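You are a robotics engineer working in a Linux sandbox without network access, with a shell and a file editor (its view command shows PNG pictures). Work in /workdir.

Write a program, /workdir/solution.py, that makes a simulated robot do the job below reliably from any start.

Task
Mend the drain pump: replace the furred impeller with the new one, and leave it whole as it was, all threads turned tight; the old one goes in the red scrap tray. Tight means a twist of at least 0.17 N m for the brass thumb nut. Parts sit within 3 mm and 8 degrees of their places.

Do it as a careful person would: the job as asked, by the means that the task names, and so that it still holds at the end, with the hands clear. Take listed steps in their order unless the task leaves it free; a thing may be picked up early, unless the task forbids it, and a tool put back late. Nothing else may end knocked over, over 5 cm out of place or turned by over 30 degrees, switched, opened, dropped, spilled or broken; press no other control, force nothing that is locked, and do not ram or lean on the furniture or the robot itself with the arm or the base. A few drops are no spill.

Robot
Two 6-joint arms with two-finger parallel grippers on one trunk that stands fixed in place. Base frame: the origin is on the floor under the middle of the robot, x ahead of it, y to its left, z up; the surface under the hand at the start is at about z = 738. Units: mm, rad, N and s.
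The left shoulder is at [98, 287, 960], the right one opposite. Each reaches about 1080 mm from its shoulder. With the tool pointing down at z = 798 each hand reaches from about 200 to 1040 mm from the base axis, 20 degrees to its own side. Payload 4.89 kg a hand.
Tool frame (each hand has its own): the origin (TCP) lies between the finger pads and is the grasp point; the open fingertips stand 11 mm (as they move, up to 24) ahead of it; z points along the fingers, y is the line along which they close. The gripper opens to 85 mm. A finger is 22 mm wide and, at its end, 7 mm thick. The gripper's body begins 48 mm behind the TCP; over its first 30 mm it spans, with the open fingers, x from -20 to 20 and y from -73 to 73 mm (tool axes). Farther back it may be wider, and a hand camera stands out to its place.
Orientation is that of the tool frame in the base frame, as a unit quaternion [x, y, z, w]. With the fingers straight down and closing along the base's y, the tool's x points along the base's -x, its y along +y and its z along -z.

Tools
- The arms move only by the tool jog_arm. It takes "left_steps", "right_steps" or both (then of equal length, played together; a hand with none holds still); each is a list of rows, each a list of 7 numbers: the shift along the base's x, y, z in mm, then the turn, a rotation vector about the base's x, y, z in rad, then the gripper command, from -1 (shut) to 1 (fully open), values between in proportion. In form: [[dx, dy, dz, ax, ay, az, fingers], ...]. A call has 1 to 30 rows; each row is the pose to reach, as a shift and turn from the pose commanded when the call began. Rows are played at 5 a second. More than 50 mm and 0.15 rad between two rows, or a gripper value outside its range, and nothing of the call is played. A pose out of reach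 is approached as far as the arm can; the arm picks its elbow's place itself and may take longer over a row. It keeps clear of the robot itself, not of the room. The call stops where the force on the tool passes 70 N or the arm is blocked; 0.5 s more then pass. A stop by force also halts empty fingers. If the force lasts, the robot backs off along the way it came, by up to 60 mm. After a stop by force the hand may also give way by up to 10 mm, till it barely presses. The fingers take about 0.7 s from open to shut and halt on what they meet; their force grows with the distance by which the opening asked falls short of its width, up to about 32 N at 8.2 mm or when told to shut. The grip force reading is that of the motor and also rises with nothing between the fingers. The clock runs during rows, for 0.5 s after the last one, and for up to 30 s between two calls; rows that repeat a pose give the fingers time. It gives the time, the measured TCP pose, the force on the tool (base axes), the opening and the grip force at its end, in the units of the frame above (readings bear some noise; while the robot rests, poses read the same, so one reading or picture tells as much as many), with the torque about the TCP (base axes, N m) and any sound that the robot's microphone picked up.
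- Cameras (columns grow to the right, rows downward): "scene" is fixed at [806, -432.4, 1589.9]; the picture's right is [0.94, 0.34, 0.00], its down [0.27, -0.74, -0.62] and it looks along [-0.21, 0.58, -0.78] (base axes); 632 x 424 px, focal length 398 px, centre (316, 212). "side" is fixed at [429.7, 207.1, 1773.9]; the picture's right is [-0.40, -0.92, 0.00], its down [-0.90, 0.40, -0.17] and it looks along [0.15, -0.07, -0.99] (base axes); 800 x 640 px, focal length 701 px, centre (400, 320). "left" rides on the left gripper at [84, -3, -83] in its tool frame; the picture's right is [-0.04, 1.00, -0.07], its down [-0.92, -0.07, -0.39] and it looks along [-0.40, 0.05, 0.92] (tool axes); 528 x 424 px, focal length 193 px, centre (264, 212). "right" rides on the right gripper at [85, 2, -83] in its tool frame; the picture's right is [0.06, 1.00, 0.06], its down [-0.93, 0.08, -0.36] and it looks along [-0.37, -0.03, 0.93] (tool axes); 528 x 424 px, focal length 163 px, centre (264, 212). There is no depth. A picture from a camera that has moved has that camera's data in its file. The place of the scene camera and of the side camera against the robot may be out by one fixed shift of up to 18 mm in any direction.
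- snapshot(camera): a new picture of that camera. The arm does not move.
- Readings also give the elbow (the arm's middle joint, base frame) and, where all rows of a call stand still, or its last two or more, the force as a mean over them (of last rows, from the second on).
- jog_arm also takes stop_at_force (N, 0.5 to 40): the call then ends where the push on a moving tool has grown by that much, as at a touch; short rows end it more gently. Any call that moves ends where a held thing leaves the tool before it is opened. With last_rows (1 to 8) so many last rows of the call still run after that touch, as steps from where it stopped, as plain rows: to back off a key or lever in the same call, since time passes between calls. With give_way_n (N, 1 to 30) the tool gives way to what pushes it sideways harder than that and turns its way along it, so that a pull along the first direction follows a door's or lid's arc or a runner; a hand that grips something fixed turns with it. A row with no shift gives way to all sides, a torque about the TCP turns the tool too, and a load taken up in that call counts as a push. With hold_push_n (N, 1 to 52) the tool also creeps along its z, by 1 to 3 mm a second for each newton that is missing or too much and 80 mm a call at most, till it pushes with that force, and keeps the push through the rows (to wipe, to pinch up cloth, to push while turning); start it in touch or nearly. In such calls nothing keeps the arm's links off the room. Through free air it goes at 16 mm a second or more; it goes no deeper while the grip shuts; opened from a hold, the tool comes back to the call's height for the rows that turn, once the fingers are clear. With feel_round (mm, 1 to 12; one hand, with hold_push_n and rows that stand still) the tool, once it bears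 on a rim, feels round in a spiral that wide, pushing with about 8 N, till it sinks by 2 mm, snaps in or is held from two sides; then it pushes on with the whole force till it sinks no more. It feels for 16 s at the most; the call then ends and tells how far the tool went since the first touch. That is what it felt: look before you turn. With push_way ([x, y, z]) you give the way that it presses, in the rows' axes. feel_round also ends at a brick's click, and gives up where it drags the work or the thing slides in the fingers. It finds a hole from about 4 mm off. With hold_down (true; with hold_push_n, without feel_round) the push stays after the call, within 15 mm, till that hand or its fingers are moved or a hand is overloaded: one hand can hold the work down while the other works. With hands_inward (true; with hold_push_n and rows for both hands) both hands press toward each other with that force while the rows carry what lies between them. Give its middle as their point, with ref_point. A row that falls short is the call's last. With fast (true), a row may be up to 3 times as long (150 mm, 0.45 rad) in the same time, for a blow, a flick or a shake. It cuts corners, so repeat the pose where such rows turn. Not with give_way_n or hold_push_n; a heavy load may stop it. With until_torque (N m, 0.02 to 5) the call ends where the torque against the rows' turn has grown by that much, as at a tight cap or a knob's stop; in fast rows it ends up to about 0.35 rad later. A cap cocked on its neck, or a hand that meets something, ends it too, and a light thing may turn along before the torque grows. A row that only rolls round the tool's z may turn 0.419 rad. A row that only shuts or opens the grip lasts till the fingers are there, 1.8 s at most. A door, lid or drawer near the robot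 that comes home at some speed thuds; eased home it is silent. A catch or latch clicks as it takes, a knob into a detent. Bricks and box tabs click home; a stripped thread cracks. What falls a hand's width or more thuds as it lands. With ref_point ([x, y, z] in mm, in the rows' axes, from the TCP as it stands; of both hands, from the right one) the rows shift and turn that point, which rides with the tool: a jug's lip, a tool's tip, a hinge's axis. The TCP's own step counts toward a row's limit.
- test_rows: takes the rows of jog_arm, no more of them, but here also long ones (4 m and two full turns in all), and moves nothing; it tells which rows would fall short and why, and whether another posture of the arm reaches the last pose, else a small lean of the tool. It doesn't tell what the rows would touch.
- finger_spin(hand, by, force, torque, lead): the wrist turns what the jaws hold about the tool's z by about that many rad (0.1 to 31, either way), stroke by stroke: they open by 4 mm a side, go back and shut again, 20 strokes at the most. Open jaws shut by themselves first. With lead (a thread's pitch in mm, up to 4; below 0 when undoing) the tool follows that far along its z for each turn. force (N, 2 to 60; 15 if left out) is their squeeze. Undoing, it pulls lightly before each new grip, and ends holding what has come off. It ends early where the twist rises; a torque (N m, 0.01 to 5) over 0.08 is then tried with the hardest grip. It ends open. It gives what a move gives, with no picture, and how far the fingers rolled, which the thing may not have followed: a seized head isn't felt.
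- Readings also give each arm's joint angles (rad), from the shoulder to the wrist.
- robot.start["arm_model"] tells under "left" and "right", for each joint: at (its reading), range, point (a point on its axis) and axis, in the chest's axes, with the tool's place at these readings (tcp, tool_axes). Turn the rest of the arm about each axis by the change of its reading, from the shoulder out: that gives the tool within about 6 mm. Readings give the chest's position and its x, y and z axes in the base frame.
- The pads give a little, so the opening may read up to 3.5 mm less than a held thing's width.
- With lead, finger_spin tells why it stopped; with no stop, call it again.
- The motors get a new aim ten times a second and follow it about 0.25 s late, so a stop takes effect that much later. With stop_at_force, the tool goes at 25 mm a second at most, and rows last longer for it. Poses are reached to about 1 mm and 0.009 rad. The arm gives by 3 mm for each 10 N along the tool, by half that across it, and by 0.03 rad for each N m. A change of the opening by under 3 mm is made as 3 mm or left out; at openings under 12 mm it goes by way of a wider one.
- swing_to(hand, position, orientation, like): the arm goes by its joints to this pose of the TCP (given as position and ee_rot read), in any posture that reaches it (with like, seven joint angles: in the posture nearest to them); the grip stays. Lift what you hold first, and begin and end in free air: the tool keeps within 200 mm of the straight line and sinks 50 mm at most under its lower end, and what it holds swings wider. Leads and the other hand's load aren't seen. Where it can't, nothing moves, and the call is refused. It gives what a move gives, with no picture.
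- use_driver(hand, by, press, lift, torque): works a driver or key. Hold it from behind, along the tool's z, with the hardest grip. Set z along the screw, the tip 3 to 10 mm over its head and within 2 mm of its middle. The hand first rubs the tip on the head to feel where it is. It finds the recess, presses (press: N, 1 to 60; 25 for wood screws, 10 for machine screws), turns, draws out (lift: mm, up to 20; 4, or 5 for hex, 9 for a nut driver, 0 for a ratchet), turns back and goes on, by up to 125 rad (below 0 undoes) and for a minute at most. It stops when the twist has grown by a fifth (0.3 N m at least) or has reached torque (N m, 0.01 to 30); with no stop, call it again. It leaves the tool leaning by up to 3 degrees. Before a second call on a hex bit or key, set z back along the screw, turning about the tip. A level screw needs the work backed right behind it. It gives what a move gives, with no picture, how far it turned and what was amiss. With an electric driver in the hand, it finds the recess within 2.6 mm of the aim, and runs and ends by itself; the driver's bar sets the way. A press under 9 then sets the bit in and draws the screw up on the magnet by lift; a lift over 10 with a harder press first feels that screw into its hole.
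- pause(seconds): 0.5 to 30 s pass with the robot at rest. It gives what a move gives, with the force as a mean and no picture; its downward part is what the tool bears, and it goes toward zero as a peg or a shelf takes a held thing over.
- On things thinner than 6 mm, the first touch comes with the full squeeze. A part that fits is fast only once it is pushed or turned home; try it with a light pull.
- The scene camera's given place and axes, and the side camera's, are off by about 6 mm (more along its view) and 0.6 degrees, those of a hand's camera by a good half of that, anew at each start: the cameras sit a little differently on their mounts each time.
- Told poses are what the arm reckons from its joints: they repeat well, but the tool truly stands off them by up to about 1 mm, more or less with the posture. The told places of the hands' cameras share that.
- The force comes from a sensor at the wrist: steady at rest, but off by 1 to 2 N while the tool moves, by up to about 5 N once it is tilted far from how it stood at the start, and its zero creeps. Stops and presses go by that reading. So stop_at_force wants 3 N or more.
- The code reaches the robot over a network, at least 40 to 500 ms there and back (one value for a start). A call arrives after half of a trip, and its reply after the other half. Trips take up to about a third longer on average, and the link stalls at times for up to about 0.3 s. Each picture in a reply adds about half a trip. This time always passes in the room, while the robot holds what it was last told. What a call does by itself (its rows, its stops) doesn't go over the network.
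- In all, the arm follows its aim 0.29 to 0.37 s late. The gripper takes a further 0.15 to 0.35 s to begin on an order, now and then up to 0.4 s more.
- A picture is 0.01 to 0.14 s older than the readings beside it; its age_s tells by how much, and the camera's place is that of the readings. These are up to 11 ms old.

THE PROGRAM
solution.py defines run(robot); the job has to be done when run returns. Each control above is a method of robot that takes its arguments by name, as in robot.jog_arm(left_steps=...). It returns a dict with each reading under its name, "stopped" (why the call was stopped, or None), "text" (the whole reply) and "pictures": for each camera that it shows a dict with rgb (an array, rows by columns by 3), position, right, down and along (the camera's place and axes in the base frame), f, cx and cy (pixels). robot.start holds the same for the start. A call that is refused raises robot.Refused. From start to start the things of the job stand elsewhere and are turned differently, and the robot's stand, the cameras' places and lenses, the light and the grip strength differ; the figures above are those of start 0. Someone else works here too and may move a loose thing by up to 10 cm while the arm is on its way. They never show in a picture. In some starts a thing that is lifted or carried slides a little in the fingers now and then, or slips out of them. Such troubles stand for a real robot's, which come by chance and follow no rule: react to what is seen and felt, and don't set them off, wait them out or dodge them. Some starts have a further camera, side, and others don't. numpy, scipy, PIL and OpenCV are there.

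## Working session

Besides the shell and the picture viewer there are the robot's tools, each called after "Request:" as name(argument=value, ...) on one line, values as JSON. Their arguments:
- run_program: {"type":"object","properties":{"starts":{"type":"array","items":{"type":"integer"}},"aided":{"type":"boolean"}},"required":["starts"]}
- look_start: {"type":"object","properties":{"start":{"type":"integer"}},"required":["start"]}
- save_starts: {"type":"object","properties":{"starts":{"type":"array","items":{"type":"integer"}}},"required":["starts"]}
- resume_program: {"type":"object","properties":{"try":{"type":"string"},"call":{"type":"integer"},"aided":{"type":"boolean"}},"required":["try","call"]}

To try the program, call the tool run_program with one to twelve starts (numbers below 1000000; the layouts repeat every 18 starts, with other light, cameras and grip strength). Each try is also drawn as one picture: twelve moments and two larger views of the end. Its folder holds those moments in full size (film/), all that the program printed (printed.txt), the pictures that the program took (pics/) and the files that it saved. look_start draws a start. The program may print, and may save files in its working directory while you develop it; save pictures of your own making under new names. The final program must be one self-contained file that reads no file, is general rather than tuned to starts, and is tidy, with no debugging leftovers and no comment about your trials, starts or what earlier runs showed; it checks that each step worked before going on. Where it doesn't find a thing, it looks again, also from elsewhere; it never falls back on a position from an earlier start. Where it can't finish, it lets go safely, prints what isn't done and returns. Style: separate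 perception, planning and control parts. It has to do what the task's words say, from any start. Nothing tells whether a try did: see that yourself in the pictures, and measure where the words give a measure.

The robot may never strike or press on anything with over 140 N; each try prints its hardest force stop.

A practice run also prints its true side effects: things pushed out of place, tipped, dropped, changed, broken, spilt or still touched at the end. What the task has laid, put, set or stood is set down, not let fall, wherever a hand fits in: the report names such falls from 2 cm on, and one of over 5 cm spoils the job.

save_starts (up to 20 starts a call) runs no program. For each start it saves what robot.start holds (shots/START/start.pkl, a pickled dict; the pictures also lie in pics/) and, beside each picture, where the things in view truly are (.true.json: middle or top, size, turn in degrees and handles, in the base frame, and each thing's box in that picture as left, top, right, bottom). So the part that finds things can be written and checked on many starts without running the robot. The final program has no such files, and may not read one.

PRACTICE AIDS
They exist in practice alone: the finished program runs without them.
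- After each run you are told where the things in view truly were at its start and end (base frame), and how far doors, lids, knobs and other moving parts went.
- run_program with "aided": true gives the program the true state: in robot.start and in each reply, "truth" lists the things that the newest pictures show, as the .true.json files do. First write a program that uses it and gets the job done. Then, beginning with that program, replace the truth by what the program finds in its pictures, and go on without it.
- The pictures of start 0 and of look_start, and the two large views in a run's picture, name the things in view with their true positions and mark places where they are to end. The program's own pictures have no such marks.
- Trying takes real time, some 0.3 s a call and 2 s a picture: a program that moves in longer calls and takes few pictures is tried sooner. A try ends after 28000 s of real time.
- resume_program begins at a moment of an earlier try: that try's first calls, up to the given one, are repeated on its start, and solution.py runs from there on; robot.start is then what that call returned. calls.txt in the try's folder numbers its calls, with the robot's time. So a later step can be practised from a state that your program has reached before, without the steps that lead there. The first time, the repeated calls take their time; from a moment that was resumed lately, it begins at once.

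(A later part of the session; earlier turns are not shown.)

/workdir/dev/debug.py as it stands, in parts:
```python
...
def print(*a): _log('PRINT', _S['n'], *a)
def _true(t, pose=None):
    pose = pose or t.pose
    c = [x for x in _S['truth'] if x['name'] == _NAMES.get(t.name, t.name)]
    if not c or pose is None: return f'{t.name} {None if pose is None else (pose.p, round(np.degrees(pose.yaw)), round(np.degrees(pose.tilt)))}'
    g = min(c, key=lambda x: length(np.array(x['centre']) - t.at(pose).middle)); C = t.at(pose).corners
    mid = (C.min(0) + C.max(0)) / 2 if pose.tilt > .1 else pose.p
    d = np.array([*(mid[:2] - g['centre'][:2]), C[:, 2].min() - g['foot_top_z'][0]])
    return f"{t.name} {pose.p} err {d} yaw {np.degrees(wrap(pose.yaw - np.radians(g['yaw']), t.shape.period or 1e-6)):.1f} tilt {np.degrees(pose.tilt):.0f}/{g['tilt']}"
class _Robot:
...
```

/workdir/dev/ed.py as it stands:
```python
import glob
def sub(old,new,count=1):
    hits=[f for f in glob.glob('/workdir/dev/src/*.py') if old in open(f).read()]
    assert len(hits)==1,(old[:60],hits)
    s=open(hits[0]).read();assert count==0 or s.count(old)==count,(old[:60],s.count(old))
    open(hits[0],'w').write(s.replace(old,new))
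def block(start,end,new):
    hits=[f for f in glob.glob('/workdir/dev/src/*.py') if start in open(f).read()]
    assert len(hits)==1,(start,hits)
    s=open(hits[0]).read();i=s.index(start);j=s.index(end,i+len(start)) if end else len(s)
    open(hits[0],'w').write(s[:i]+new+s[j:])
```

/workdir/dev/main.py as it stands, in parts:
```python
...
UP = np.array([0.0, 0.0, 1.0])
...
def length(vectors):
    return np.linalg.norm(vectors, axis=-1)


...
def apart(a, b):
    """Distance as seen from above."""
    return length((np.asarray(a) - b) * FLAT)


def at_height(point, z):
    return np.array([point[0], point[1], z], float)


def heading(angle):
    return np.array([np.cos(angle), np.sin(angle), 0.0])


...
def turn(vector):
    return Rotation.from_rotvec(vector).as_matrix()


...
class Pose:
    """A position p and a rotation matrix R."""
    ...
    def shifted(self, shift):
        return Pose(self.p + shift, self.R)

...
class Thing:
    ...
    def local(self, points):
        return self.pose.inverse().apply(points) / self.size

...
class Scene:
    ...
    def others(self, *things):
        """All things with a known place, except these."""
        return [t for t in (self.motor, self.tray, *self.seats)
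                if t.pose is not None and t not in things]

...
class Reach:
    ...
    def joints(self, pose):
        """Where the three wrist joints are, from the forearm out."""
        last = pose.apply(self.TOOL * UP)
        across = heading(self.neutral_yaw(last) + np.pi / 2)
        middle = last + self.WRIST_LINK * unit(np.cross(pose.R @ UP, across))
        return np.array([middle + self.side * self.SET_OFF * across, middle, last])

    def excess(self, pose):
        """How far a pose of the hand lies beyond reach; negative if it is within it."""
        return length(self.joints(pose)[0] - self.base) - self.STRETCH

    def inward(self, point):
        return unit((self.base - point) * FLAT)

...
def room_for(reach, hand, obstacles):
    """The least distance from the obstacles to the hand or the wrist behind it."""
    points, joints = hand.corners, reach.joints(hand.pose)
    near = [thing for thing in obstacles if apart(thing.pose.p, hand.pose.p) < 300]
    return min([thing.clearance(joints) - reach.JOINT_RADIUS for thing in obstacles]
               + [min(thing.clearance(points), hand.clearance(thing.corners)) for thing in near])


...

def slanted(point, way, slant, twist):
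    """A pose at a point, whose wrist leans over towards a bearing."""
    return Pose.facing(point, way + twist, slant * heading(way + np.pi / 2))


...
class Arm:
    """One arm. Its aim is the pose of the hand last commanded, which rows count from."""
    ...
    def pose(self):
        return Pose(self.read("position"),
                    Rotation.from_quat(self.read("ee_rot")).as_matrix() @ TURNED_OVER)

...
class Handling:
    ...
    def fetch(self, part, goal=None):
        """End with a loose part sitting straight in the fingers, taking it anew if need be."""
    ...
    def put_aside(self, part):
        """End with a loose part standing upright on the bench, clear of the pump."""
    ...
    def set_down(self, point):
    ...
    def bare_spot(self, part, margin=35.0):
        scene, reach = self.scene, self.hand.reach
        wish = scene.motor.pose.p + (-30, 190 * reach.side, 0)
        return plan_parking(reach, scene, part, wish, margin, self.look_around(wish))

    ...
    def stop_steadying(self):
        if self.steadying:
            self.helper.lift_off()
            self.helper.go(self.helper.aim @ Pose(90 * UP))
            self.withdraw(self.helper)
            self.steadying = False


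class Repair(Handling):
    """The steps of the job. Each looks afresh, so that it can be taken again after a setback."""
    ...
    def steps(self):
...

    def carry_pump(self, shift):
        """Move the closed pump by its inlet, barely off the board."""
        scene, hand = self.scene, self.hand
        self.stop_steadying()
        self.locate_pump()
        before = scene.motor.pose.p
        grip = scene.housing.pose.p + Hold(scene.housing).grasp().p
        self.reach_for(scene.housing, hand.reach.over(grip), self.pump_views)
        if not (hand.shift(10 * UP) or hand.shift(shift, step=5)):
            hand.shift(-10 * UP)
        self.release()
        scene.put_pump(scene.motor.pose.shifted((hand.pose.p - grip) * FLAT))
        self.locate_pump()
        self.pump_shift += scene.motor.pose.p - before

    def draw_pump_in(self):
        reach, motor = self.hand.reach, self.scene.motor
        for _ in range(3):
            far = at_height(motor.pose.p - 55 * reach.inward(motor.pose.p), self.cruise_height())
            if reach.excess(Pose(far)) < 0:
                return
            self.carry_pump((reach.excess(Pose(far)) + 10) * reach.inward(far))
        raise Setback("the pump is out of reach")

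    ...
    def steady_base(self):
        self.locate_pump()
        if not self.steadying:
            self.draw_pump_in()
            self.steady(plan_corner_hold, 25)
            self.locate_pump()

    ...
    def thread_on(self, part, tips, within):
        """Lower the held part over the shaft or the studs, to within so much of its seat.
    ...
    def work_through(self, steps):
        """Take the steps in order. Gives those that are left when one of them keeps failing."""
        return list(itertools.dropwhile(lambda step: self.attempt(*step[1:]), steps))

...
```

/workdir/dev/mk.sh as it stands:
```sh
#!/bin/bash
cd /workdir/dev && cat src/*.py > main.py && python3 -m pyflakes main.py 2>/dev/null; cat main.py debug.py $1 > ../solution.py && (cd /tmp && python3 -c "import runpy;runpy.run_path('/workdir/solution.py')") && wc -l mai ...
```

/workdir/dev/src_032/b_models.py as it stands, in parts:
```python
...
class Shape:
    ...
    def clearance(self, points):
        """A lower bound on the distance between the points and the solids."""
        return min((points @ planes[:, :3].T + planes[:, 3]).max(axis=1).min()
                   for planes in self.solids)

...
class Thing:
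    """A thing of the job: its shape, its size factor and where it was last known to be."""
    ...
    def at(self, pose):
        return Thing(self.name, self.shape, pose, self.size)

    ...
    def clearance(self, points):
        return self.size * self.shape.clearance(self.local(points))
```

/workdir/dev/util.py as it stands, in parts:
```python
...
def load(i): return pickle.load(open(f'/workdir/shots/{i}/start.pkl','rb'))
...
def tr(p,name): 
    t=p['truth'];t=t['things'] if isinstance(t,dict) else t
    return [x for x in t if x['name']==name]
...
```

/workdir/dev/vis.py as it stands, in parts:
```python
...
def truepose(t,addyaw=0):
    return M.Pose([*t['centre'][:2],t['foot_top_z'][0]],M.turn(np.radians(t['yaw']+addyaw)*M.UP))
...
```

```bash
cd /workdir/dev; awk 'NR>=48 && NR<=75' ../runs/032_start444246/calls.txt | paste - - - - ; grep -n "BASE_HALF" src/b_models.py | head -2; sed -n '/^class Thing/,/^def /p' src/b_models.py; cat > u2.py <<'E'
from vis import *
import json,os
rng=np.random.default_rng(0)
for s in list(range(18))+[444246]:
    d={}
    for f in glob.glob(f'/workdir/shots/{s}/pics/*.true.json'):
        for t in json.load(open(f))['things']: d[t['name']]=t
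    s0=pickle.load(open(f'/workdir/shots/{s}/start.pkl','rb'))
    class R: start=s0
    L,Rr=M.Arm(R,'left').reach,M.Arm(R,'right').reach
    g=lambda k:[v for n,v in d.items() if k in n][0]
    try: mo,nw,tr=(M.Thing('',sh,truepose(g(k))) for k,sh in(('motor',M.MOTOR),('new',M.NEW_IMPELLER),('tray',M.TRAY)))
    except IndexError: print(s,'missing');continue
    def need(mo):
        c=mo.pose.p;reach=Rr if M.apart(c,Rr.base)<M.apart(c,L.base)-80 else L
        far=M.at_height(c-55*reach.inward(c),c[2]+160);e=reach.excess(M.Pose(far))
        return (e+10)*reach.inward(far) if e>0 else np.zeros(3)
    def cl(mo,o):
        mv=mo.at(mo.pose.shifted(need(mo)));return min(mv.clearance(o.corners),o.clearance(mv.corners))
    cnt=np.zeros(3)
    for i in range(300):
        th=[mo,nw,tr];k=i%3;th[k]=th[k].at(th[k].pose.shifted(rng.uniform(30,100)*M.heading(rng.uniform(0,7))))
        if M.length(need(th[0]))>0: cnt+=(1,cl(th[0],th[1])<30,cl(th[0],th[2])<8)
    print(s,mo.pose.p[:2],nw.pose.p[:2],tr.pose.p[:2],'carry',round(M.length(need(mo))),'new',round(cl(mo,nw)),'tray',round(cl(mo,tr)),'moved:',cnt/300)
E
python u2.py
```

```text
48 93.1 s jog_arm	49 93.3 s snapshot	50 94.6 s jog_arm	51 97.0 s jog_arm
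52 98.2 s jog_arm	53 99.8 s jog_arm	54 102.2 s jog_arm	55 105.8 s jog_arm
56 108.2 s jog_arm	57 110.4 s jog_arm	58 112.0 s jog_arm	59 113.2 s jog_arm
60 114.8 s jog_arm	61 115.0 s snapshot	62 117.1 s jog_arm	63 117.3 s snapshot
64 120.2 s jog_arm	65 120.4 s snapshot	66 122.4 s jog_arm	67 122.6 s snapshot
68 125.0 s jog_arm	69 125.2 s snapshot	70 127.3 s jog_arm	71 127.5 s snapshot
72 134.7 s jog_arm	73 136.9 s jog_arm	74 139.2 s jog_arm	75 142.0 s jog_arm
10:BASE_HALF_X = 79.0
11:BASE_HALF_Y = 65.0
class Thing:
    """A thing of the job: its shape, its size factor and where it was last known to be."""

    def __init__(self, name, shape, pose=None, size=1.0):
        self.name, self.shape, self.pose, self.size = name, shape, pose, size

    def at(self, pose):
        return Thing(self.name, self.shape, pose, self.size)

    def point(self, local):
        return self.pose.apply(self.size * np.asarray(local))

    def local(self, points):
        return self.pose.inverse().apply(points) / self.size

    @property
    def middle(self):
        return self.point(self.shape.height * UP)

    @property
    def corners(self):
        return self.point(self.shape.corners)

    @property
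    def lowest(self):
        return self.corners[:, 2].min()

    def pieces(self):
        return [self.point(corners) for corners in self.shape.pieces]

    def outline(self, eye):
        """Edge points and their tangents in the base frame, for a viewer at eye."""
        points, tangents = self.point(self.shape.points), self.shape.tangents @ self.pose.R.T
        across = unit(np.cross(tangents, eye - points))
        return points + self.size * self.shape.girths[:, None] * across, tangents

    def hides(self, points, eye):
        points, eye = self.local(points), self.local(eye)
        hidden = length(np.cross(eye, unit(points - eye))) < self.shape.extent
        if hidden.any():
            hidden[hidden] = self.shape.hides(points[hidden], eye)
        return hidden

    def clearance(self, points):
        return self.size * self.shape.clearance(self.local(points))


0 [647. 312.] [577. 187.] [ 674. -146.] carry 0 new 16 tray 242 moved: [0. 0. 0.]
1 [661. 319.] [598.  87.] [623. -55.] carry 0 new 104 tray 215 moved: [0. 0. 0.]
2 [702. -46.] [598. -69.] [ 618. -312.] carry 0 new 20 tray 86 moved: [0.07 0.01 0.  ]
3 [621. 129.] [628. -12.] [ 652. -152.] carry 0 new 29 tray 81 moved: [0. 0. 0.]
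4 [748.  -5.] [571.  44.] [ 680. -172.] carry 0 new 75 tray 15 moved: [0.12 0.   0.04]
5 [713.  88.] [601.  82.] [762. -94.] carry 0 new 25 tray 24 moved: [0. 0. 0.]
6 [879.  88.] [712.  62.] [ 844. -174.] carry 58 new 1 tray 105 moved: [0.97 0.74 0.  ]
7 [702. 347.] [578. 230.] [688. -85.] carry 0 new 79 tray 196 moved: [0. 0. 0.]
8 [751. 113.] [751. -26.] [ 795. -160.] carry 0 new 36 tray 111 moved: [0.02 0.01 0.  ]
9 [769. 114.] [620.  -5.] [ 818. -132.] carry 0 new 66 tray 73 moved: [0.05 0.   0.  ]
10 [650.  99.] [ 600. -109.] [ 593. -233.] carry 0 new 70 tray 128 moved: [0. 0. 0.]
11 [722. 300.] [575. 195.] [691. -32.] carry 0 new 71 tray 123 moved: [0. 0. 0.]
12 [740. 179.] [ 666. -108.] [ 664. -223.] carry 0 new 191 tray 261 moved: [0. 0. 0.]
13 [689. 284.] [556. 237.] [723. -96.] carry 0 new 53 tray 170 moved: [0. 0. 0.]
14 [751.  77.] [643.  81.] [ 748. -141.] carry 0 new 21 tray 51 moved: [0.02 0.   0.  ]
15 [657. 285.] [658.  28.] [767. -80.] carry 0 new 129 tray 157 moved: [0. 0. 0.]
16 [820. 144.] [642. 137.] [ 697. -166.] carry 0 new 54 tray 156 moved: [0.15 0.   0.  ]
17 [717.  39.] [ 616. -198.] [ 660. -311.] carry 0 new 124 tray 140 moved: [0.03 0.   0.  ]
444246 [879.  88.] [712.  62.] [ 844. -174.] carry 58 new 1 tray 105 moved: [0.96 0.73 0.  ]
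```

```bash
cd /workdir/dev; cat > e10.py <<'E'
from ed import *
sub('''        return self.size * self.shape.clearance(self.local(points))
''','''        return self.size * self.shape.clearance(self.local(points))

    def distance_to(self, other):
        return min(self.clearance(other.corners), other.clearance(self.corners))
''')
sub('''    points, joints = hand.corners, reach.joints(hand.pose)
''','''    joints = reach.joints(hand.pose)
''')
sub('''[min(thing.clearance(points), hand.clearance(thing.corners)) for thing in near])''',
    '''[hand.distance_to(thing) for thing in near])''')
sub('''def slanted(point, way, slant, twist):''','''def plan_carry(reach, motor, tray, distance):
    """A short shift that brings the pump so much nearer to the arm, and passes the tray by."""
    options = []
    for aside in np.linspace(-0.9, 0.9, 13):
        shift = turn(aside * UP) @ reach.inward(motor.pose.p) * distance / np.cos(aside)
        room = motor.at(motor.pose.shifted(shift)).distance_to(tray)
        options.append((abs(aside) - min(room, 10), shift))
    return min(options, key=first)[1]


def slanted(point, way, slant, twist):''')
sub('''    def carry_pump(self, shift):
        """Move the closed pump by its inlet, barely off the board."""
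        scene, hand = self.scene, self.hand
        self.stop_steadying()
''','''    def clear_way(self, shift):
        """Stand elsewhere the loose parts that the pump would come close to in this shift."""
        scene, motor = self.scene, self.scene.motor
        stages = [motor.at(motor.pose.shifted(share * shift)) for share in (0.5, 1.0)]
        for part in scene.others(motor, scene.tray, scene.old, *scene.fitted):
            if part is scene.held or min(stage.distance_to(part) for stage in stages) < 20:
                spot = self.bare_spot(part, margin=35 + length(shift))
                self.fetch(part)
                self.set_down(spot)
                self.put_aside(part)

    def carry_pump(self, shift):
        """Move the closed pump by its inlet, barely off the board."""
        scene, hand = self.scene, self.hand
        self.stop_steadying()
        self.clear_way(shift)
''')
E
python e10.py; cat debug.py | head -90; cat lg.sh
```

```text
# ---------------------------------------------------------------- development wrapper
import pickle, time, traceback
np.set_printoptions(suppress=True, precision=1, linewidth=200)
_LOG = open('log.txt', 'w'); _S = dict(n=0, pics=0, truth=[], job=None, clock=0)
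_NAMES = {'pump': 'pump motor', 'housing': 'pump housing', 'thumb nut': 'brass thumb nut', 'scrap tray': 'red scrap tray'}
def _log(*a): _LOG.write(' '.join(map(str, a)) + '\n'); _LOG.flush()
def print(*a): _log('PRINT', _S['n'], *a)
def _true(t, pose=None):
    pose = pose or t.pose
    c = [x for x in _S['truth'] if x['name'] == _NAMES.get(t.name, t.name)]
    if not c or pose is None: return f'{t.name} {None if pose is None else (pose.p, round(np.degrees(pose.yaw)), round(np.degrees(pose.tilt)))}'
    g = min(c, key=lambda x: length(np.array(x['centre']) - t.at(pose).middle)); C = t.at(pose).corners
    mid = (C.min(0) + C.max(0)) / 2 if pose.tilt > .1 else pose.p
    d = np.array([*(mid[:2] - g['centre'][:2]), C[:, 2].min() - g['foot_top_z'][0]])
    return f"{t.name} {pose.p} err {d} yaw {np.degrees(wrap(pose.yaw - np.radians(g['yaw']), t.shape.period or 1e-6)):.1f} tilt {np.degrees(pose.tilt):.0f}/{g['tilt']}"
class _Robot:
    def __init__(s, r): s.r = r; s.start = r.start; s.Refused = r.Refused
    def __getattr__(s, name):
        def call(**k):
            rep = getattr(s.r, name)(**k); _S['n'] += 1; _S['clock'] = rep.get('clock', _S['clock'])
            if name == 'snapshot':
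                t = rep.get('truth') or []; _S['truth'] = t['things'] if isinstance(t, dict) else t
                j = _S['job']; p = dict(rep['pictures'][k['camera']]); p['rgb'] = cv2.imencode('.png', p['rgb'])[1]
                a = [x for x in (j.hand, j.helper) if x.side == k['camera']]
                if a: p.update(tp=a[0].pose.p, tR=a[0].pose.R @ TURNED_OVER, opening=a[0].opening, err=a[0].camera_error.copy())
                p.update(truth=_S['truth'], things=[(t.name, t.pose.p, t.pose.R, t.size, t in j.scene.fitted, t is j.scene.held) for t in j.scene.others()])
                pickle.dump(p, open(f"v_{_S['n']:04d}.pkl", 'wb')); _log(' ', _S['n'], 'snap', k['camera'])
            else:
                h = 'left' if 'left_steps' in k or k.get('hand') == 'left' else 'right'; rows = k.get(h + '_steps', [[0] * 7])
                txt = [l[:160] for l in rep['text'].split('\n') if not l.startswith(('left', 'right', 'chest', 'clock', 'truth'))]
                _log(' ', _S['n'], f"t{rep['clock']:.0f}", h[0], len(rows), np.array(rows[-1]), *[f'{a}={b:.2g}' for a, b in k.items() if isinstance(b, (int, float))], '->', np.array(rep[h + '_position']), f"w{rep[h + '_joint angles'][6]:.2f}", 'F', np.array(rep[h + '_contact_force']), 'T', rep[h + '_torque'][2], 'o', rep[h + '_opening'], 'g', rep[h + '_finger_force'], 'H%.0f' % rep[('right' if h == 'left' else 'left') + '_contact_force'][2], *txt)
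            return rep
        return call
def _wrap(cls, name, after):
    f = getattr(cls, name)
    def g(self, *a, **k):
        t0 = time.process_time(); r = f(self, *a, **k); _log('SEE', _S['n'], name, f"{time.process_time() - t0:.1f}s", after(self, r, *a)); return r
    setattr(cls, name, g)
_ag = lambda s, t, v: '%.2f' % agreement(t, v, s.others(t, s.held))[0] if t.pose is not None else '-'
_pump = lambda s, r, v, *a: f'{r} ' + ' | '.join(_ag(s, t, v) + ' ' + _true(t) for t in [s.motor, *s.outer_parts()])
_wrap(Scene, 'sight_pump', lambda s, r, v, *a: f'{r} {_true(s.motor)}')
_wrap(Scene, 'calibrate', lambda s, r, v: _pump(s, r, v) + f' k {s.motor.size:.4f} {v[0].error[:3]} {1000 * v[0].error[3:]}')
_wrap(Scene, 'track_pump', _pump)
_wrap(Scene, 'find', lambda s, r, t, v, *a: f'{r} {_ag(s, t, v)} {_true(t)}')
_wrap(Scene, 'confirm', lambda s, r, t, v, *a: f'{r} {_ag(s, t, v[-1:])} {_true(t)}')
_wrap(Scene, 'see_held', lambda s, r, v, *a: f'believed {_true(s.held)} | seen ' + ('None' if r is None else f'{agreement(s.held.at(r), [v])[0]:.2f} {_true(s.held, r)} inhand {(v.gripper.pose.inverse() @ r).p}'))
_attempt = Repair.attempt
def _att(self, action, *a):
    _log('STEP', _S['n'], f"t{_S['clock']:.0f}", action.__name__); return _attempt(self, action, *a)
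Repair.attempt = _att
def run(robot):
    import builtins
    _S['job'] = job = Repair(_Robot(robot))
    try: job.run()
    except Exception: _log('PRINT CRASH', traceback.format_exc())
    builtins.print(''.join(l[6:130].rstrip() + '\n' for l in open('log.txt') if l.startswith('PRINT'))[-700:])
#!/bin/bash
# lg.sh run from to
awk -v a=$2 -v b=$3 '{n=($1~/^[0-9]+$/)?$1:$2} n>=a&&n<=b&&$2!="snap"' /workdir/runs/$1/log.txt | sed -E 's/ tilt 0\/0//g; s/thumb nut/nut/g; s/ +/ /g; s/\[ /[/g; s/ \]/]/g; s/-?0\. /0 /g; s/\. / /g; s/\.\]/]/g; s/stopped in row ([0-9]+) \([a-z]+ hand\):/STOP \1/; s/; the commanded pose.*//' | cut -c1-${4:-190}
```

```bash
cd /workdir/dev; cat > e11.py <<'E'
from ed import *
sub('''            if part is scene.held or min(stage.distance_to(part) for stage in stages) < 20:
''','''            if part is scene.held or part in scene.fallen:
                self.put_aside(part)
            if min(stage.distance_to(part) for stage in stages) < 20:
''')
sub('''            if reach.excess(Pose(far)) < 0:
                return
            self.carry_pump((reach.excess(Pose(far)) + 10) * reach.inward(far))
''','''            excess = reach.excess(Pose(far))
            if excess < 0:
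                return
            self.carry_pump(plan_carry(reach, motor, self.scene.tray, excess + 10))
''')
sub('''        if not self.steadying:
            self.steady_base()
        self.thread_on(nut''','''        if not self.steadying:
            self.steady_base()
            self.fetch(nut)
        self.thread_on(nut''')
E
python e11.py; diff -r src_032 src; cat > u3.py <<'E'
from vis import *
s0=pickle.load(open('/workdir/shots/4/start.pkl','rb'))
class R: start=s0
L=M.Arm(R,'left').reach
mo=M.Thing('',M.MOTOR,M.Pose([850,-40,750]))
for tp in ([844,-300,750],[650,0,750],[680,-110,750],[670,110,750]):
    tr=M.Thing('',M.TRAY,M.Pose(tp));sh=M.plan_carry(L,mo,tr,50);print(tp,sh,round(mo.distance_to(tr)),round(mo.at(mo.pose.shifted(sh)).distance_to(tr)))
E
python u3.py
cat > x10.py <<'E'


@guarded
def run(robot):
    _S['job'] = job = Repair(_Robot(robot))
    left = job.work_through(job.steps()[:5] + [("back", job.return_pump)])
    print('left', [s[0] for s in left], _true(job.scene.new), 'shift', job.pump_shift)
E
./mk.sh "resume.py x10.py"
```

```text
diff -r src_032/b_models.py src/b_models.py
362a363,365
>     def distance_to(self, other):
>         return min(self.clearance(other.corners), other.clearance(self.corners))
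> 
diff -r src_032/d_planning.py src/d_planning.py
119c119
<     points, joints = hand.corners, reach.joints(hand.pose)
---
>     joints = reach.joints(hand.pose)
122c122
<                + [min(thing.clearance(points), hand.clearance(thing.corners)) for thing in near])
---
>                + [hand.distance_to(thing) for thing in near])
195a196,205
> 
> 
> def plan_carry(reach, motor, tray, distance):
>     """A short shift that brings the pump so much nearer to the arm, and passes the tray by."""
>     options = []
>     for aside in np.linspace(-0.9, 0.9, 13):
>         shift = turn(aside * UP) @ reach.inward(motor.pose.p) * distance / np.cos(aside)
>         room = motor.at(motor.pose.shifted(shift)).distance_to(tray)
>         options.append((abs(aside) - min(room, 10), shift))
>     return min(options, key=first)[1]
diff -r src_032/f_job.py src/f_job.py
377a378,390
>     def clear_way(self, shift):
>         """Stand elsewhere the loose parts that the pump would come close to in this shift."""
>         scene, motor = self.scene, self.scene.motor
>         stages = [motor.at(motor.pose.shifted(share * shift)) for share in (0.5, 1.0)]
>         for part in scene.others(motor, scene.tray, scene.old, *scene.fitted):
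>             if part is scene.held or part in scene.fallen:
>                 self.put_aside(part)
>             if min(stage.distance_to(part) for stage in stages) < 20:
>                 spot = self.bare_spot(part, margin=35 + length(shift))
>                 self.fetch(part)
>                 self.set_down(spot)
>                 self.put_aside(part)
> 
381a395
>         self.clear_way(shift)
397c411,412
<             if reach.excess(Pose(far)) < 0:
---
>             excess = reach.excess(Pose(far))
>             if excess < 0:
399c414
<             self.carry_pump((reach.excess(Pose(far)) + 10) * reach.inward(far))
---
>             self.carry_pump(plan_carry(reach, motor, self.scene.tray, excess + 10))
611a627
>             self.fetch(nut)
[844, -300, 750] [-43.21  25.15   0.  ] 140 166
[650, 0, 750] [-43.21  25.15   0.  ] 66 23
[680, -110, 750] [-26.    54.72   0.  ] 36 10
[670, 110, 750] [-47.01  18.62   0.  ] 46 12
2088 main.py
```

Request:
run_program(starts=[444246,6,24,42,60,78], aided=true)

```text
start 444246: the program ran to its end; ended at 195 s after 110 calls; force stops 0; side effects: none; picture: runs/034_start444246/film.png
truly, at the start (base frame, mm): pump motor middle [879.0, 88.0, 808.0], turned -118.0 degrees; pump housing middle [879.0, 87.0, 848.0], turned -118.0 degrees; new impeller middle [712.0, 62.0, 763.0], turned 28.0 degrees; brass thumb nut middle [923.0, 64.0, 863.0], turned -52.0 degrees; brass thumb nut middle [877.0, 137.0, 864.0], turned 143.0 degrees; brass thumb nut middle [837.0, 61.0, 863.0], turned -153.0 degrees; furred impeller middle [879.0, 88.0, 837.0], turned -118.0 degrees; drain scrap top [844.0, -174.0, 754.0], turned -19.0 degrees; red scrap tray middle [844.0, -174.0, 763.0], turned -19.0 degrees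; drain pump work board middle [858.0, 108.0, 744.0], turned -86.0 degrees
truly, at the end (base frame, mm): pump motor middle [879.0, 87.0, 808.0], turned -119.0 degrees; pump housing middle [880.0, 87.0, 848.0], turned -119.0 degrees; new impeller middle [843.0, 307.0, 763.0], turned 45.0 degrees; brass thumb nut middle [923.0, 63.0, 863.0], turned -53.0 degrees; brass thumb nut middle [878.0, 136.0, 864.0], turned 141.0 degrees; brass thumb nut middle [837.0, 61.0, 863.0], turned -154.0 degrees; furred impeller middle [879.0, 87.0, 837.0], turned -119.0 degrees; drain scrap top [844.0, -174.0, 754.0], turned -19.0 degrees; drain pump work board middle [858.0, 108.0, 744.0], turned -86.0 degrees; drain pump leaflet middle [1142.0, 45.0, 871.0], turned -86.0 degrees; red scrap tray middle [844.0, -174.0, 763.0], turned -19.0 degrees
110 left [] new impeller [843.5 306.7 751.4] err [ 0.5 -0.3  1.4] yaw 0.5 tilt 0/0 shift [ 0.5 -0.6  0. ]

start 6: the program ran to its end; ended at 210 s after 110 calls; force stops 0; side effects: none; picture: runs/034_start6/film.png
truly, at the start (base frame, mm): pump motor middle [879.0, 88.0, 808.0], turned -118.0 degrees; pump housing middle [879.0, 87.0, 848.0], turned -118.0 degrees; new impeller middle [712.0, 62.0, 763.0], turned 28.0 degrees; brass thumb nut middle [923.0, 64.0, 863.0], turned -52.0 degrees; brass thumb nut middle [877.0, 137.0, 864.0], turned 143.0 degrees; brass thumb nut middle [837.0, 61.0, 863.0], turned -153.0 degrees; furred impeller middle [879.0, 88.0, 837.0], turned -118.0 degrees; drain scrap top [844.0, -174.0, 754.0], turned -19.0 degrees; red scrap tray middle [844.0, -174.0, 763.0], turned -19.0 degrees; yellow t-shirt middle [769.0, -570.0, 770.0], its own corners (two of the hem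, then the upper outer ends) [[691.0, -578.0, 740.0], [762.0, -566.0, 740.0], [823.0, -666.0, 740.0], [711.0, -495.0, 740.0]], the middle of its top edge [854.0, -588.0, 744.0], 21% lying open
truly, at the end (base frame, mm): pump motor middle [879.0, 87.0, 808.0], turned -119.0 degrees; pump housing middle [880.0, 87.0, 848.0], turned -119.0 degrees; new impeller middle [849.0, 311.0, 763.0], turned 45.0 degrees; brass thumb nut middle [923.0, 63.0, 863.0], turned -53.0 degrees; brass thumb nut middle [878.0, 137.0, 864.0], turned 142.0 degrees; brass thumb nut middle [837.0, 61.0, 863.0], turned -154.0 degrees; furred impeller middle [879.0, 87.0, 837.0], turned -119.0 degrees; drain scrap top [844.0, -174.0, 754.0], turned -19.0 degrees; drain pump work board middle [858.0, 108.0, 744.0], turned -86.0 degrees; drain pump leaflet middle [1142.0, 45.0, 871.0], turned -86.0 degrees; red scrap tray middle [844.0, -174.0, 763.0], turned -19.0 degrees
110 left [] new impeller [849.6 310.6 749.2] err [ 0.6 -0.4 -0.8] yaw 0.3 tilt 0/0 shift [ 0.4 -0.5  0. ]

start 24: the program ran to its end; ended at 234 s after 110 calls; force stops 0; side effects: none; picture: runs/034_start24/film.png
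truly, at the start (base frame, mm): pump motor middle [879.0, 87.0, 808.0], turned -118.0 degrees; pump housing middle [879.0, 87.0, 848.0], turned -118.0 degrees; new impeller middle [712.0, 62.0, 763.0], turned 28.0 degrees; brass thumb nut middle [923.0, 64.0, 863.0], turned -52.0 degrees; brass thumb nut middle [877.0, 137.0, 864.0], turned 143.0 degrees; brass thumb nut middle [837.0, 61.0, 863.0], turned -153.0 degrees; furred impeller middle [879.0, 87.0, 837.0], turned -118.0 degrees; drain scrap top [844.0, -174.0, 754.0], turned -19.0 degrees; drain pump work board middle [858.0, 108.0, 744.0], turned -86.0 degrees
truly, at the end (base frame, mm): pump motor middle [879.0, 87.0, 808.0], turned -118.0 degrees; pump housing middle [881.0, 87.0, 848.0], turned -118.0 degrees; new impeller middle [843.0, 311.0, 763.0], turned 46.0 degrees; brass thumb nut middle [923.0, 63.0, 863.0], turned -52.0 degrees; brass thumb nut middle [878.0, 137.0, 864.0], turned 143.0 degrees; brass thumb nut middle [837.0, 61.0, 863.0], turned -153.0 degrees; furred impeller middle [879.0, 87.0, 837.0], turned -118.0 degrees; drain scrap top [844.0, -174.0, 754.0], turned -19.0 degrees; drain pump work board middle [858.0, 108.0, 744.0], turned -86.0 degrees; drain pump leaflet middle [1142.0, 44.0, 871.0], turned -86.0 degrees; red scrap tray middle [844.0, -174.0, 763.0], turned -19.0 degrees
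110 left [] new impeller [843.6 311.6 749.4] err [ 0.6  0.6 -0.6] yaw -0.9 tilt 0/0 shift [ 0.3 -0.5  0. ]

start 42: the program ran to its end; ended at 189 s after 110 calls; force stops 0; side effects: none; picture: runs/034_start42/film.png
truly, at the start (base frame, mm): pump motor middle [879.0, 88.0, 808.0], turned -118.0 degrees; pump housing middle [879.0, 87.0, 848.0], turned -118.0 degrees; new impeller middle [712.0, 62.0, 763.0], turned 28.0 degrees; brass thumb nut middle [923.0, 64.0, 863.0], turned -52.0 degrees; brass thumb nut middle [877.0, 137.0, 864.0], turned 143.0 degrees; brass thumb nut middle [837.0, 61.0, 863.0], turned -153.0 degrees; furred impeller middle [879.0, 88.0, 837.0], turned -118.0 degrees; drain scrap top [844.0, -174.0, 754.0], turned -19.0 degrees; red scrap tray middle [844.0, -174.0, 763.0], turned -19.0 degrees
truly, at the end (base frame, mm): pump motor middle [879.0, 87.0, 808.0], turned -119.0 degrees; pump housing middle [880.0, 87.0, 848.0], turned -119.0 degrees; new impeller middle [845.0, 310.0, 763.0], turned 45.0 degrees; brass thumb nut middle [923.0, 63.0, 863.0], turned -53.0 degrees; brass thumb nut middle [878.0, 137.0, 864.0], turned 142.0 degrees; brass thumb nut middle [837.0, 61.0, 863.0], turned -154.0 degrees; furred impeller middle [879.0, 87.0, 837.0], turned -119.0 degrees; drain scrap top [844.0, -174.0, 754.0], turned -19.0 degrees; drain pump work board middle [858.0, 108.0, 744.0], turned -86.0 degrees; drain pump leaflet middle [1142.0, 45.0, 871.0], turned -86.0 degrees; red scrap tray middle [844.0, -174.0, 763.0], turned -19.0 degrees
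110 left [] new impeller [845.5 309.4 749.1] err [ 0.5 -0.6 -0.9] yaw -0.5 tilt 0/0 shift [ 0.7 -0.5  0. ]

start 60: the program ran to its end; ended at 212 s after 110 calls; force stops 0; side effects: none; picture: runs/034_start60/film.png
truly, at the start (base frame, mm): pump motor middle [879.0, 88.0, 808.0], turned -118.0 degrees; pump housing middle [879.0, 87.0, 848.0], turned -118.0 degrees; new impeller middle [712.0, 62.0, 763.0], turned 28.0 degrees; brass thumb nut middle [923.0, 64.0, 863.0], turned -52.0 degrees; brass thumb nut middle [877.0, 137.0, 864.0], turned 143.0 degrees; brass thumb nut middle [837.0, 61.0, 863.0], turned -153.0 degrees; furred impeller middle [879.0, 88.0, 837.0], turned -118.0 degrees; drain scrap top [844.0, -174.0, 754.0], turned -19.0 degrees; red scrap tray middle [844.0, -174.0, 763.0], turned -19.0 degrees
truly, at the end (base frame, mm): pump motor middle [879.0, 87.0, 808.0], turned -118.0 degrees; pump housing middle [880.0, 87.0, 848.0], turned -118.0 degrees; new impeller middle [829.0, 352.0, 763.0], turned 45.0 degrees; brass thumb nut middle [923.0, 64.0, 863.0], turned -52.0 degrees; brass thumb nut middle [878.0, 137.0, 864.0], turned 143.0 degrees; brass thumb nut middle [837.0, 61.0, 863.0], turned -153.0 degrees; furred impeller middle [879.0, 87.0, 837.0], turned -118.0 degrees; drain scrap top [844.0, -174.0, 754.0], turned -19.0 degrees; drain pump work board middle [858.0, 108.0, 744.0], turned -86.0 degrees; drain pump leaflet middle [1142.0, 45.0, 871.0], turned -86.0 degrees; red scrap tray middle [844.0, -174.0, 763.0], turned -19.0 degrees
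110 left [] new impeller [829.1 352.3 749.8] err [ 0.1  0.3 -0.2] yaw -0.6 tilt 0/0 shift [ 0.5 -0.5  0. ]

start 78: the program ran to its end; ended at 193 s after 110 calls; force stops 0; side effects: none; picture: runs/034_start78/film.png
truly, at the start (base frame, mm): pump motor middle [879.0, 88.0, 808.0], turned -118.0 degrees; pump housing middle [879.0, 87.0, 848.0], turned -118.0 degrees; new impeller middle [712.0, 62.0, 763.0], turned 28.0 degrees; brass thumb nut middle [923.0, 64.0, 863.0], turned -52.0 degrees; brass thumb nut middle [877.0, 137.0, 864.0], turned 143.0 degrees; brass thumb nut middle [837.0, 61.0, 863.0], turned -153.0 degrees; furred impeller middle [879.0, 88.0, 837.0], turned -118.0 degrees; drain scrap top [844.0, -174.0, 754.0], turned -19.0 degrees; red scrap tray middle [844.0, -174.0, 763.0], turned -19.0 degrees
truly, at the end (base frame, mm): pump motor middle [880.0, 87.0, 808.0], turned -119.0 degrees; pump housing middle [880.0, 87.0, 848.0], turned -119.0 degrees; new impeller middle [846.0, 310.0, 763.0], turned 45.0 degrees; brass thumb nut middle [923.0, 63.0, 863.0], turned -53.0 degrees; brass thumb nut middle [879.0, 137.0, 864.0], turned 141.0 degrees; brass thumb nut middle [837.0, 61.0, 863.0], turned -154.0 degrees; furred impeller middle [880.0, 87.0, 837.0], turned -119.0 degrees; drain scrap top [844.0, -174.0, 754.0], turned -19.0 degrees; drain pump work board middle [858.0, 108.0, 744.0], turned -86.0 degrees; drain pump leaflet middle [1142.0, 45.0, 871.0], turned -86.0 degrees; red scrap tray middle [844.0, -174.0, 763.0], turned -19.0 degrees
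110 left [] new impeller [846.1 310.3 748.6] err [ 0.1  0.3 -1.4] yaw -0.4 tilt 0/0 shift [ 0.7 -0.8  0. ]
```

```bash
cd /workdir/dev; ./mk.sh
```

```text
2088 main.py
```

Request:
run_program(starts=[444246,60,24], aided=true)

```text
start 444246: the program ran to its end; ended at 1720 s after 972 calls; force stops 0; side effects: none; picture: runs/035_start444246/film.png
truly, at the start (base frame, mm): pump motor middle [879.0, 88.0, 808.0], turned -118.0 degrees; pump housing middle [879.0, 87.0, 848.0], turned -118.0 degrees; new impeller middle [712.0, 62.0, 763.0], turned 28.0 degrees; brass thumb nut middle [923.0, 64.0, 863.0], turned -52.0 degrees; brass thumb nut middle [877.0, 137.0, 864.0], turned 143.0 degrees; brass thumb nut middle [837.0, 61.0, 863.0], turned -153.0 degrees; furred impeller middle [879.0, 88.0, 837.0], turned -118.0 degrees; drain scrap top [844.0, -174.0, 754.0], turned -19.0 degrees; red scrap tray middle [844.0, -174.0, 763.0], turned -19.0 degrees; drain pump work board middle [858.0, 108.0, 744.0], turned -86.0 degrees
truly, at the end (base frame, mm): pump motor middle [883.0, 89.0, 808.0], turned -118.0 degrees; pump housing middle [884.0, 88.0, 848.0], turned -118.0 degrees; new impeller middle [883.0, 89.0, 837.0], turned 62.0 degrees; brass thumb nut middle [927.0, 65.0, 862.0], turned -23.0 degrees; brass thumb nut middle [881.0, 139.0, 862.0], turned -26.0 degrees; brass thumb nut middle [840.0, 63.0, 862.0], turned -26.0 degrees; furred impeller middle [842.0, -168.0, 767.0], turned 36.0 degrees; drain scrap top [846.0, -173.0, 754.0], turned -19.0 degrees
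449 setback: the thumb nut has slid in the fingers
972 done: new impeller fitted, pump closed and tight, old impeller in the tray

start 60: the program ran to its end; ended at 1725 s after 908 calls; force stops 0; side effects: none; picture: runs/035_start60/film.png
truly, at the start (base frame, mm): pump motor middle [879.0, 88.0, 808.0], turned -118.0 degrees; pump housing middle [879.0, 87.0, 848.0], turned -118.0 degrees; new impeller middle [712.0, 62.0, 763.0], turned 28.0 degrees; brass thumb nut middle [923.0, 64.0, 863.0], turned -52.0 degrees; brass thumb nut middle [877.0, 137.0, 864.0], turned 143.0 degrees; brass thumb nut middle [837.0, 61.0, 863.0], turned -153.0 degrees; furred impeller middle [879.0, 88.0, 837.0], turned -118.0 degrees; drain scrap top [844.0, -174.0, 754.0], turned -19.0 degrees; red scrap tray middle [844.0, -174.0, 763.0], turned -19.0 degrees
truly, at the end (base frame, mm): pump motor middle [883.0, 85.0, 808.0], turned -121.0 degrees; pump housing middle [883.0, 85.0, 848.0], turned -120.0 degrees; new impeller middle [883.0, 85.0, 837.0], turned 59.0 degrees; brass thumb nut middle [925.0, 59.0, 862.0], turned 8.0 degrees; brass thumb nut middle [884.0, 135.0, 862.0], turned -77.0 degrees; brass thumb nut middle [839.0, 61.0, 862.0], turned -7.0 degrees; furred impeller middle [840.0, -167.0, 767.0], turned 22.0 degrees; drain scrap top [845.0, -173.0, 754.0], turned -19.0 degrees
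908 done: new impeller fitted, pump closed and tight, old impeller in the tray

start 24: the program ran to its end; ended at 2704 s after 1201 calls; force stops 0; side effects: none; picture: runs/035_start24/film.png
truly, at the start (base frame, mm): pump motor middle [879.0, 87.0, 808.0], turned -118.0 degrees; pump housing middle [879.0, 87.0, 848.0], turned -118.0 degrees; new impeller middle [712.0, 62.0, 763.0], turned 28.0 degrees; brass thumb nut middle [923.0, 64.0, 863.0], turned -52.0 degrees; brass thumb nut middle [877.0, 137.0, 864.0], turned 143.0 degrees; brass thumb nut middle [837.0, 61.0, 863.0], turned -153.0 degrees; furred impeller middle [879.0, 87.0, 837.0], turned -118.0 degrees; drain scrap top [844.0, -174.0, 754.0], turned -19.0 degrees; drain pump work board middle [858.0, 108.0, 744.0], turned -86.0 degrees
truly, at the end (base frame, mm): pump motor middle [882.0, 93.0, 808.0], turned -123.0 degrees; pump housing middle [883.0, 93.0, 848.0], turned -123.0 degrees; new impeller middle [882.0, 93.0, 837.0], turned 57.0 degrees; brass thumb nut middle [924.0, 65.0, 862.0], turned 32.0 degrees; brass thumb nut middle [885.0, 142.0, 862.0], turned -20.0 degrees; brass thumb nut middle [838.0, 70.0, 862.0], turned -24.0 degrees; furred impeller middle [841.0, -166.0, 767.0], turned 21.0 degrees; drain scrap top [847.0, -172.0, 754.0], turned -19.0 degrees
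180 setback: the thumb nut slipped out of the fingers
450 setback: the housing does not go on
571 setback: the thumb nut slipped out of the fingers
599 setback: the thumb nut slipped out of the fingers
624 setback: the thumb nut slipped out of the fingers
648 setback: the thumb nut slipped out of the fingers
1138 setback: the fingers met something on their way to the housing
1149 setback: the fingers met something on their way to the housing
1170 setback: the pump did not come along
1201 done: new impeller fitted, pump closed and tight, old impeller in the tray
```

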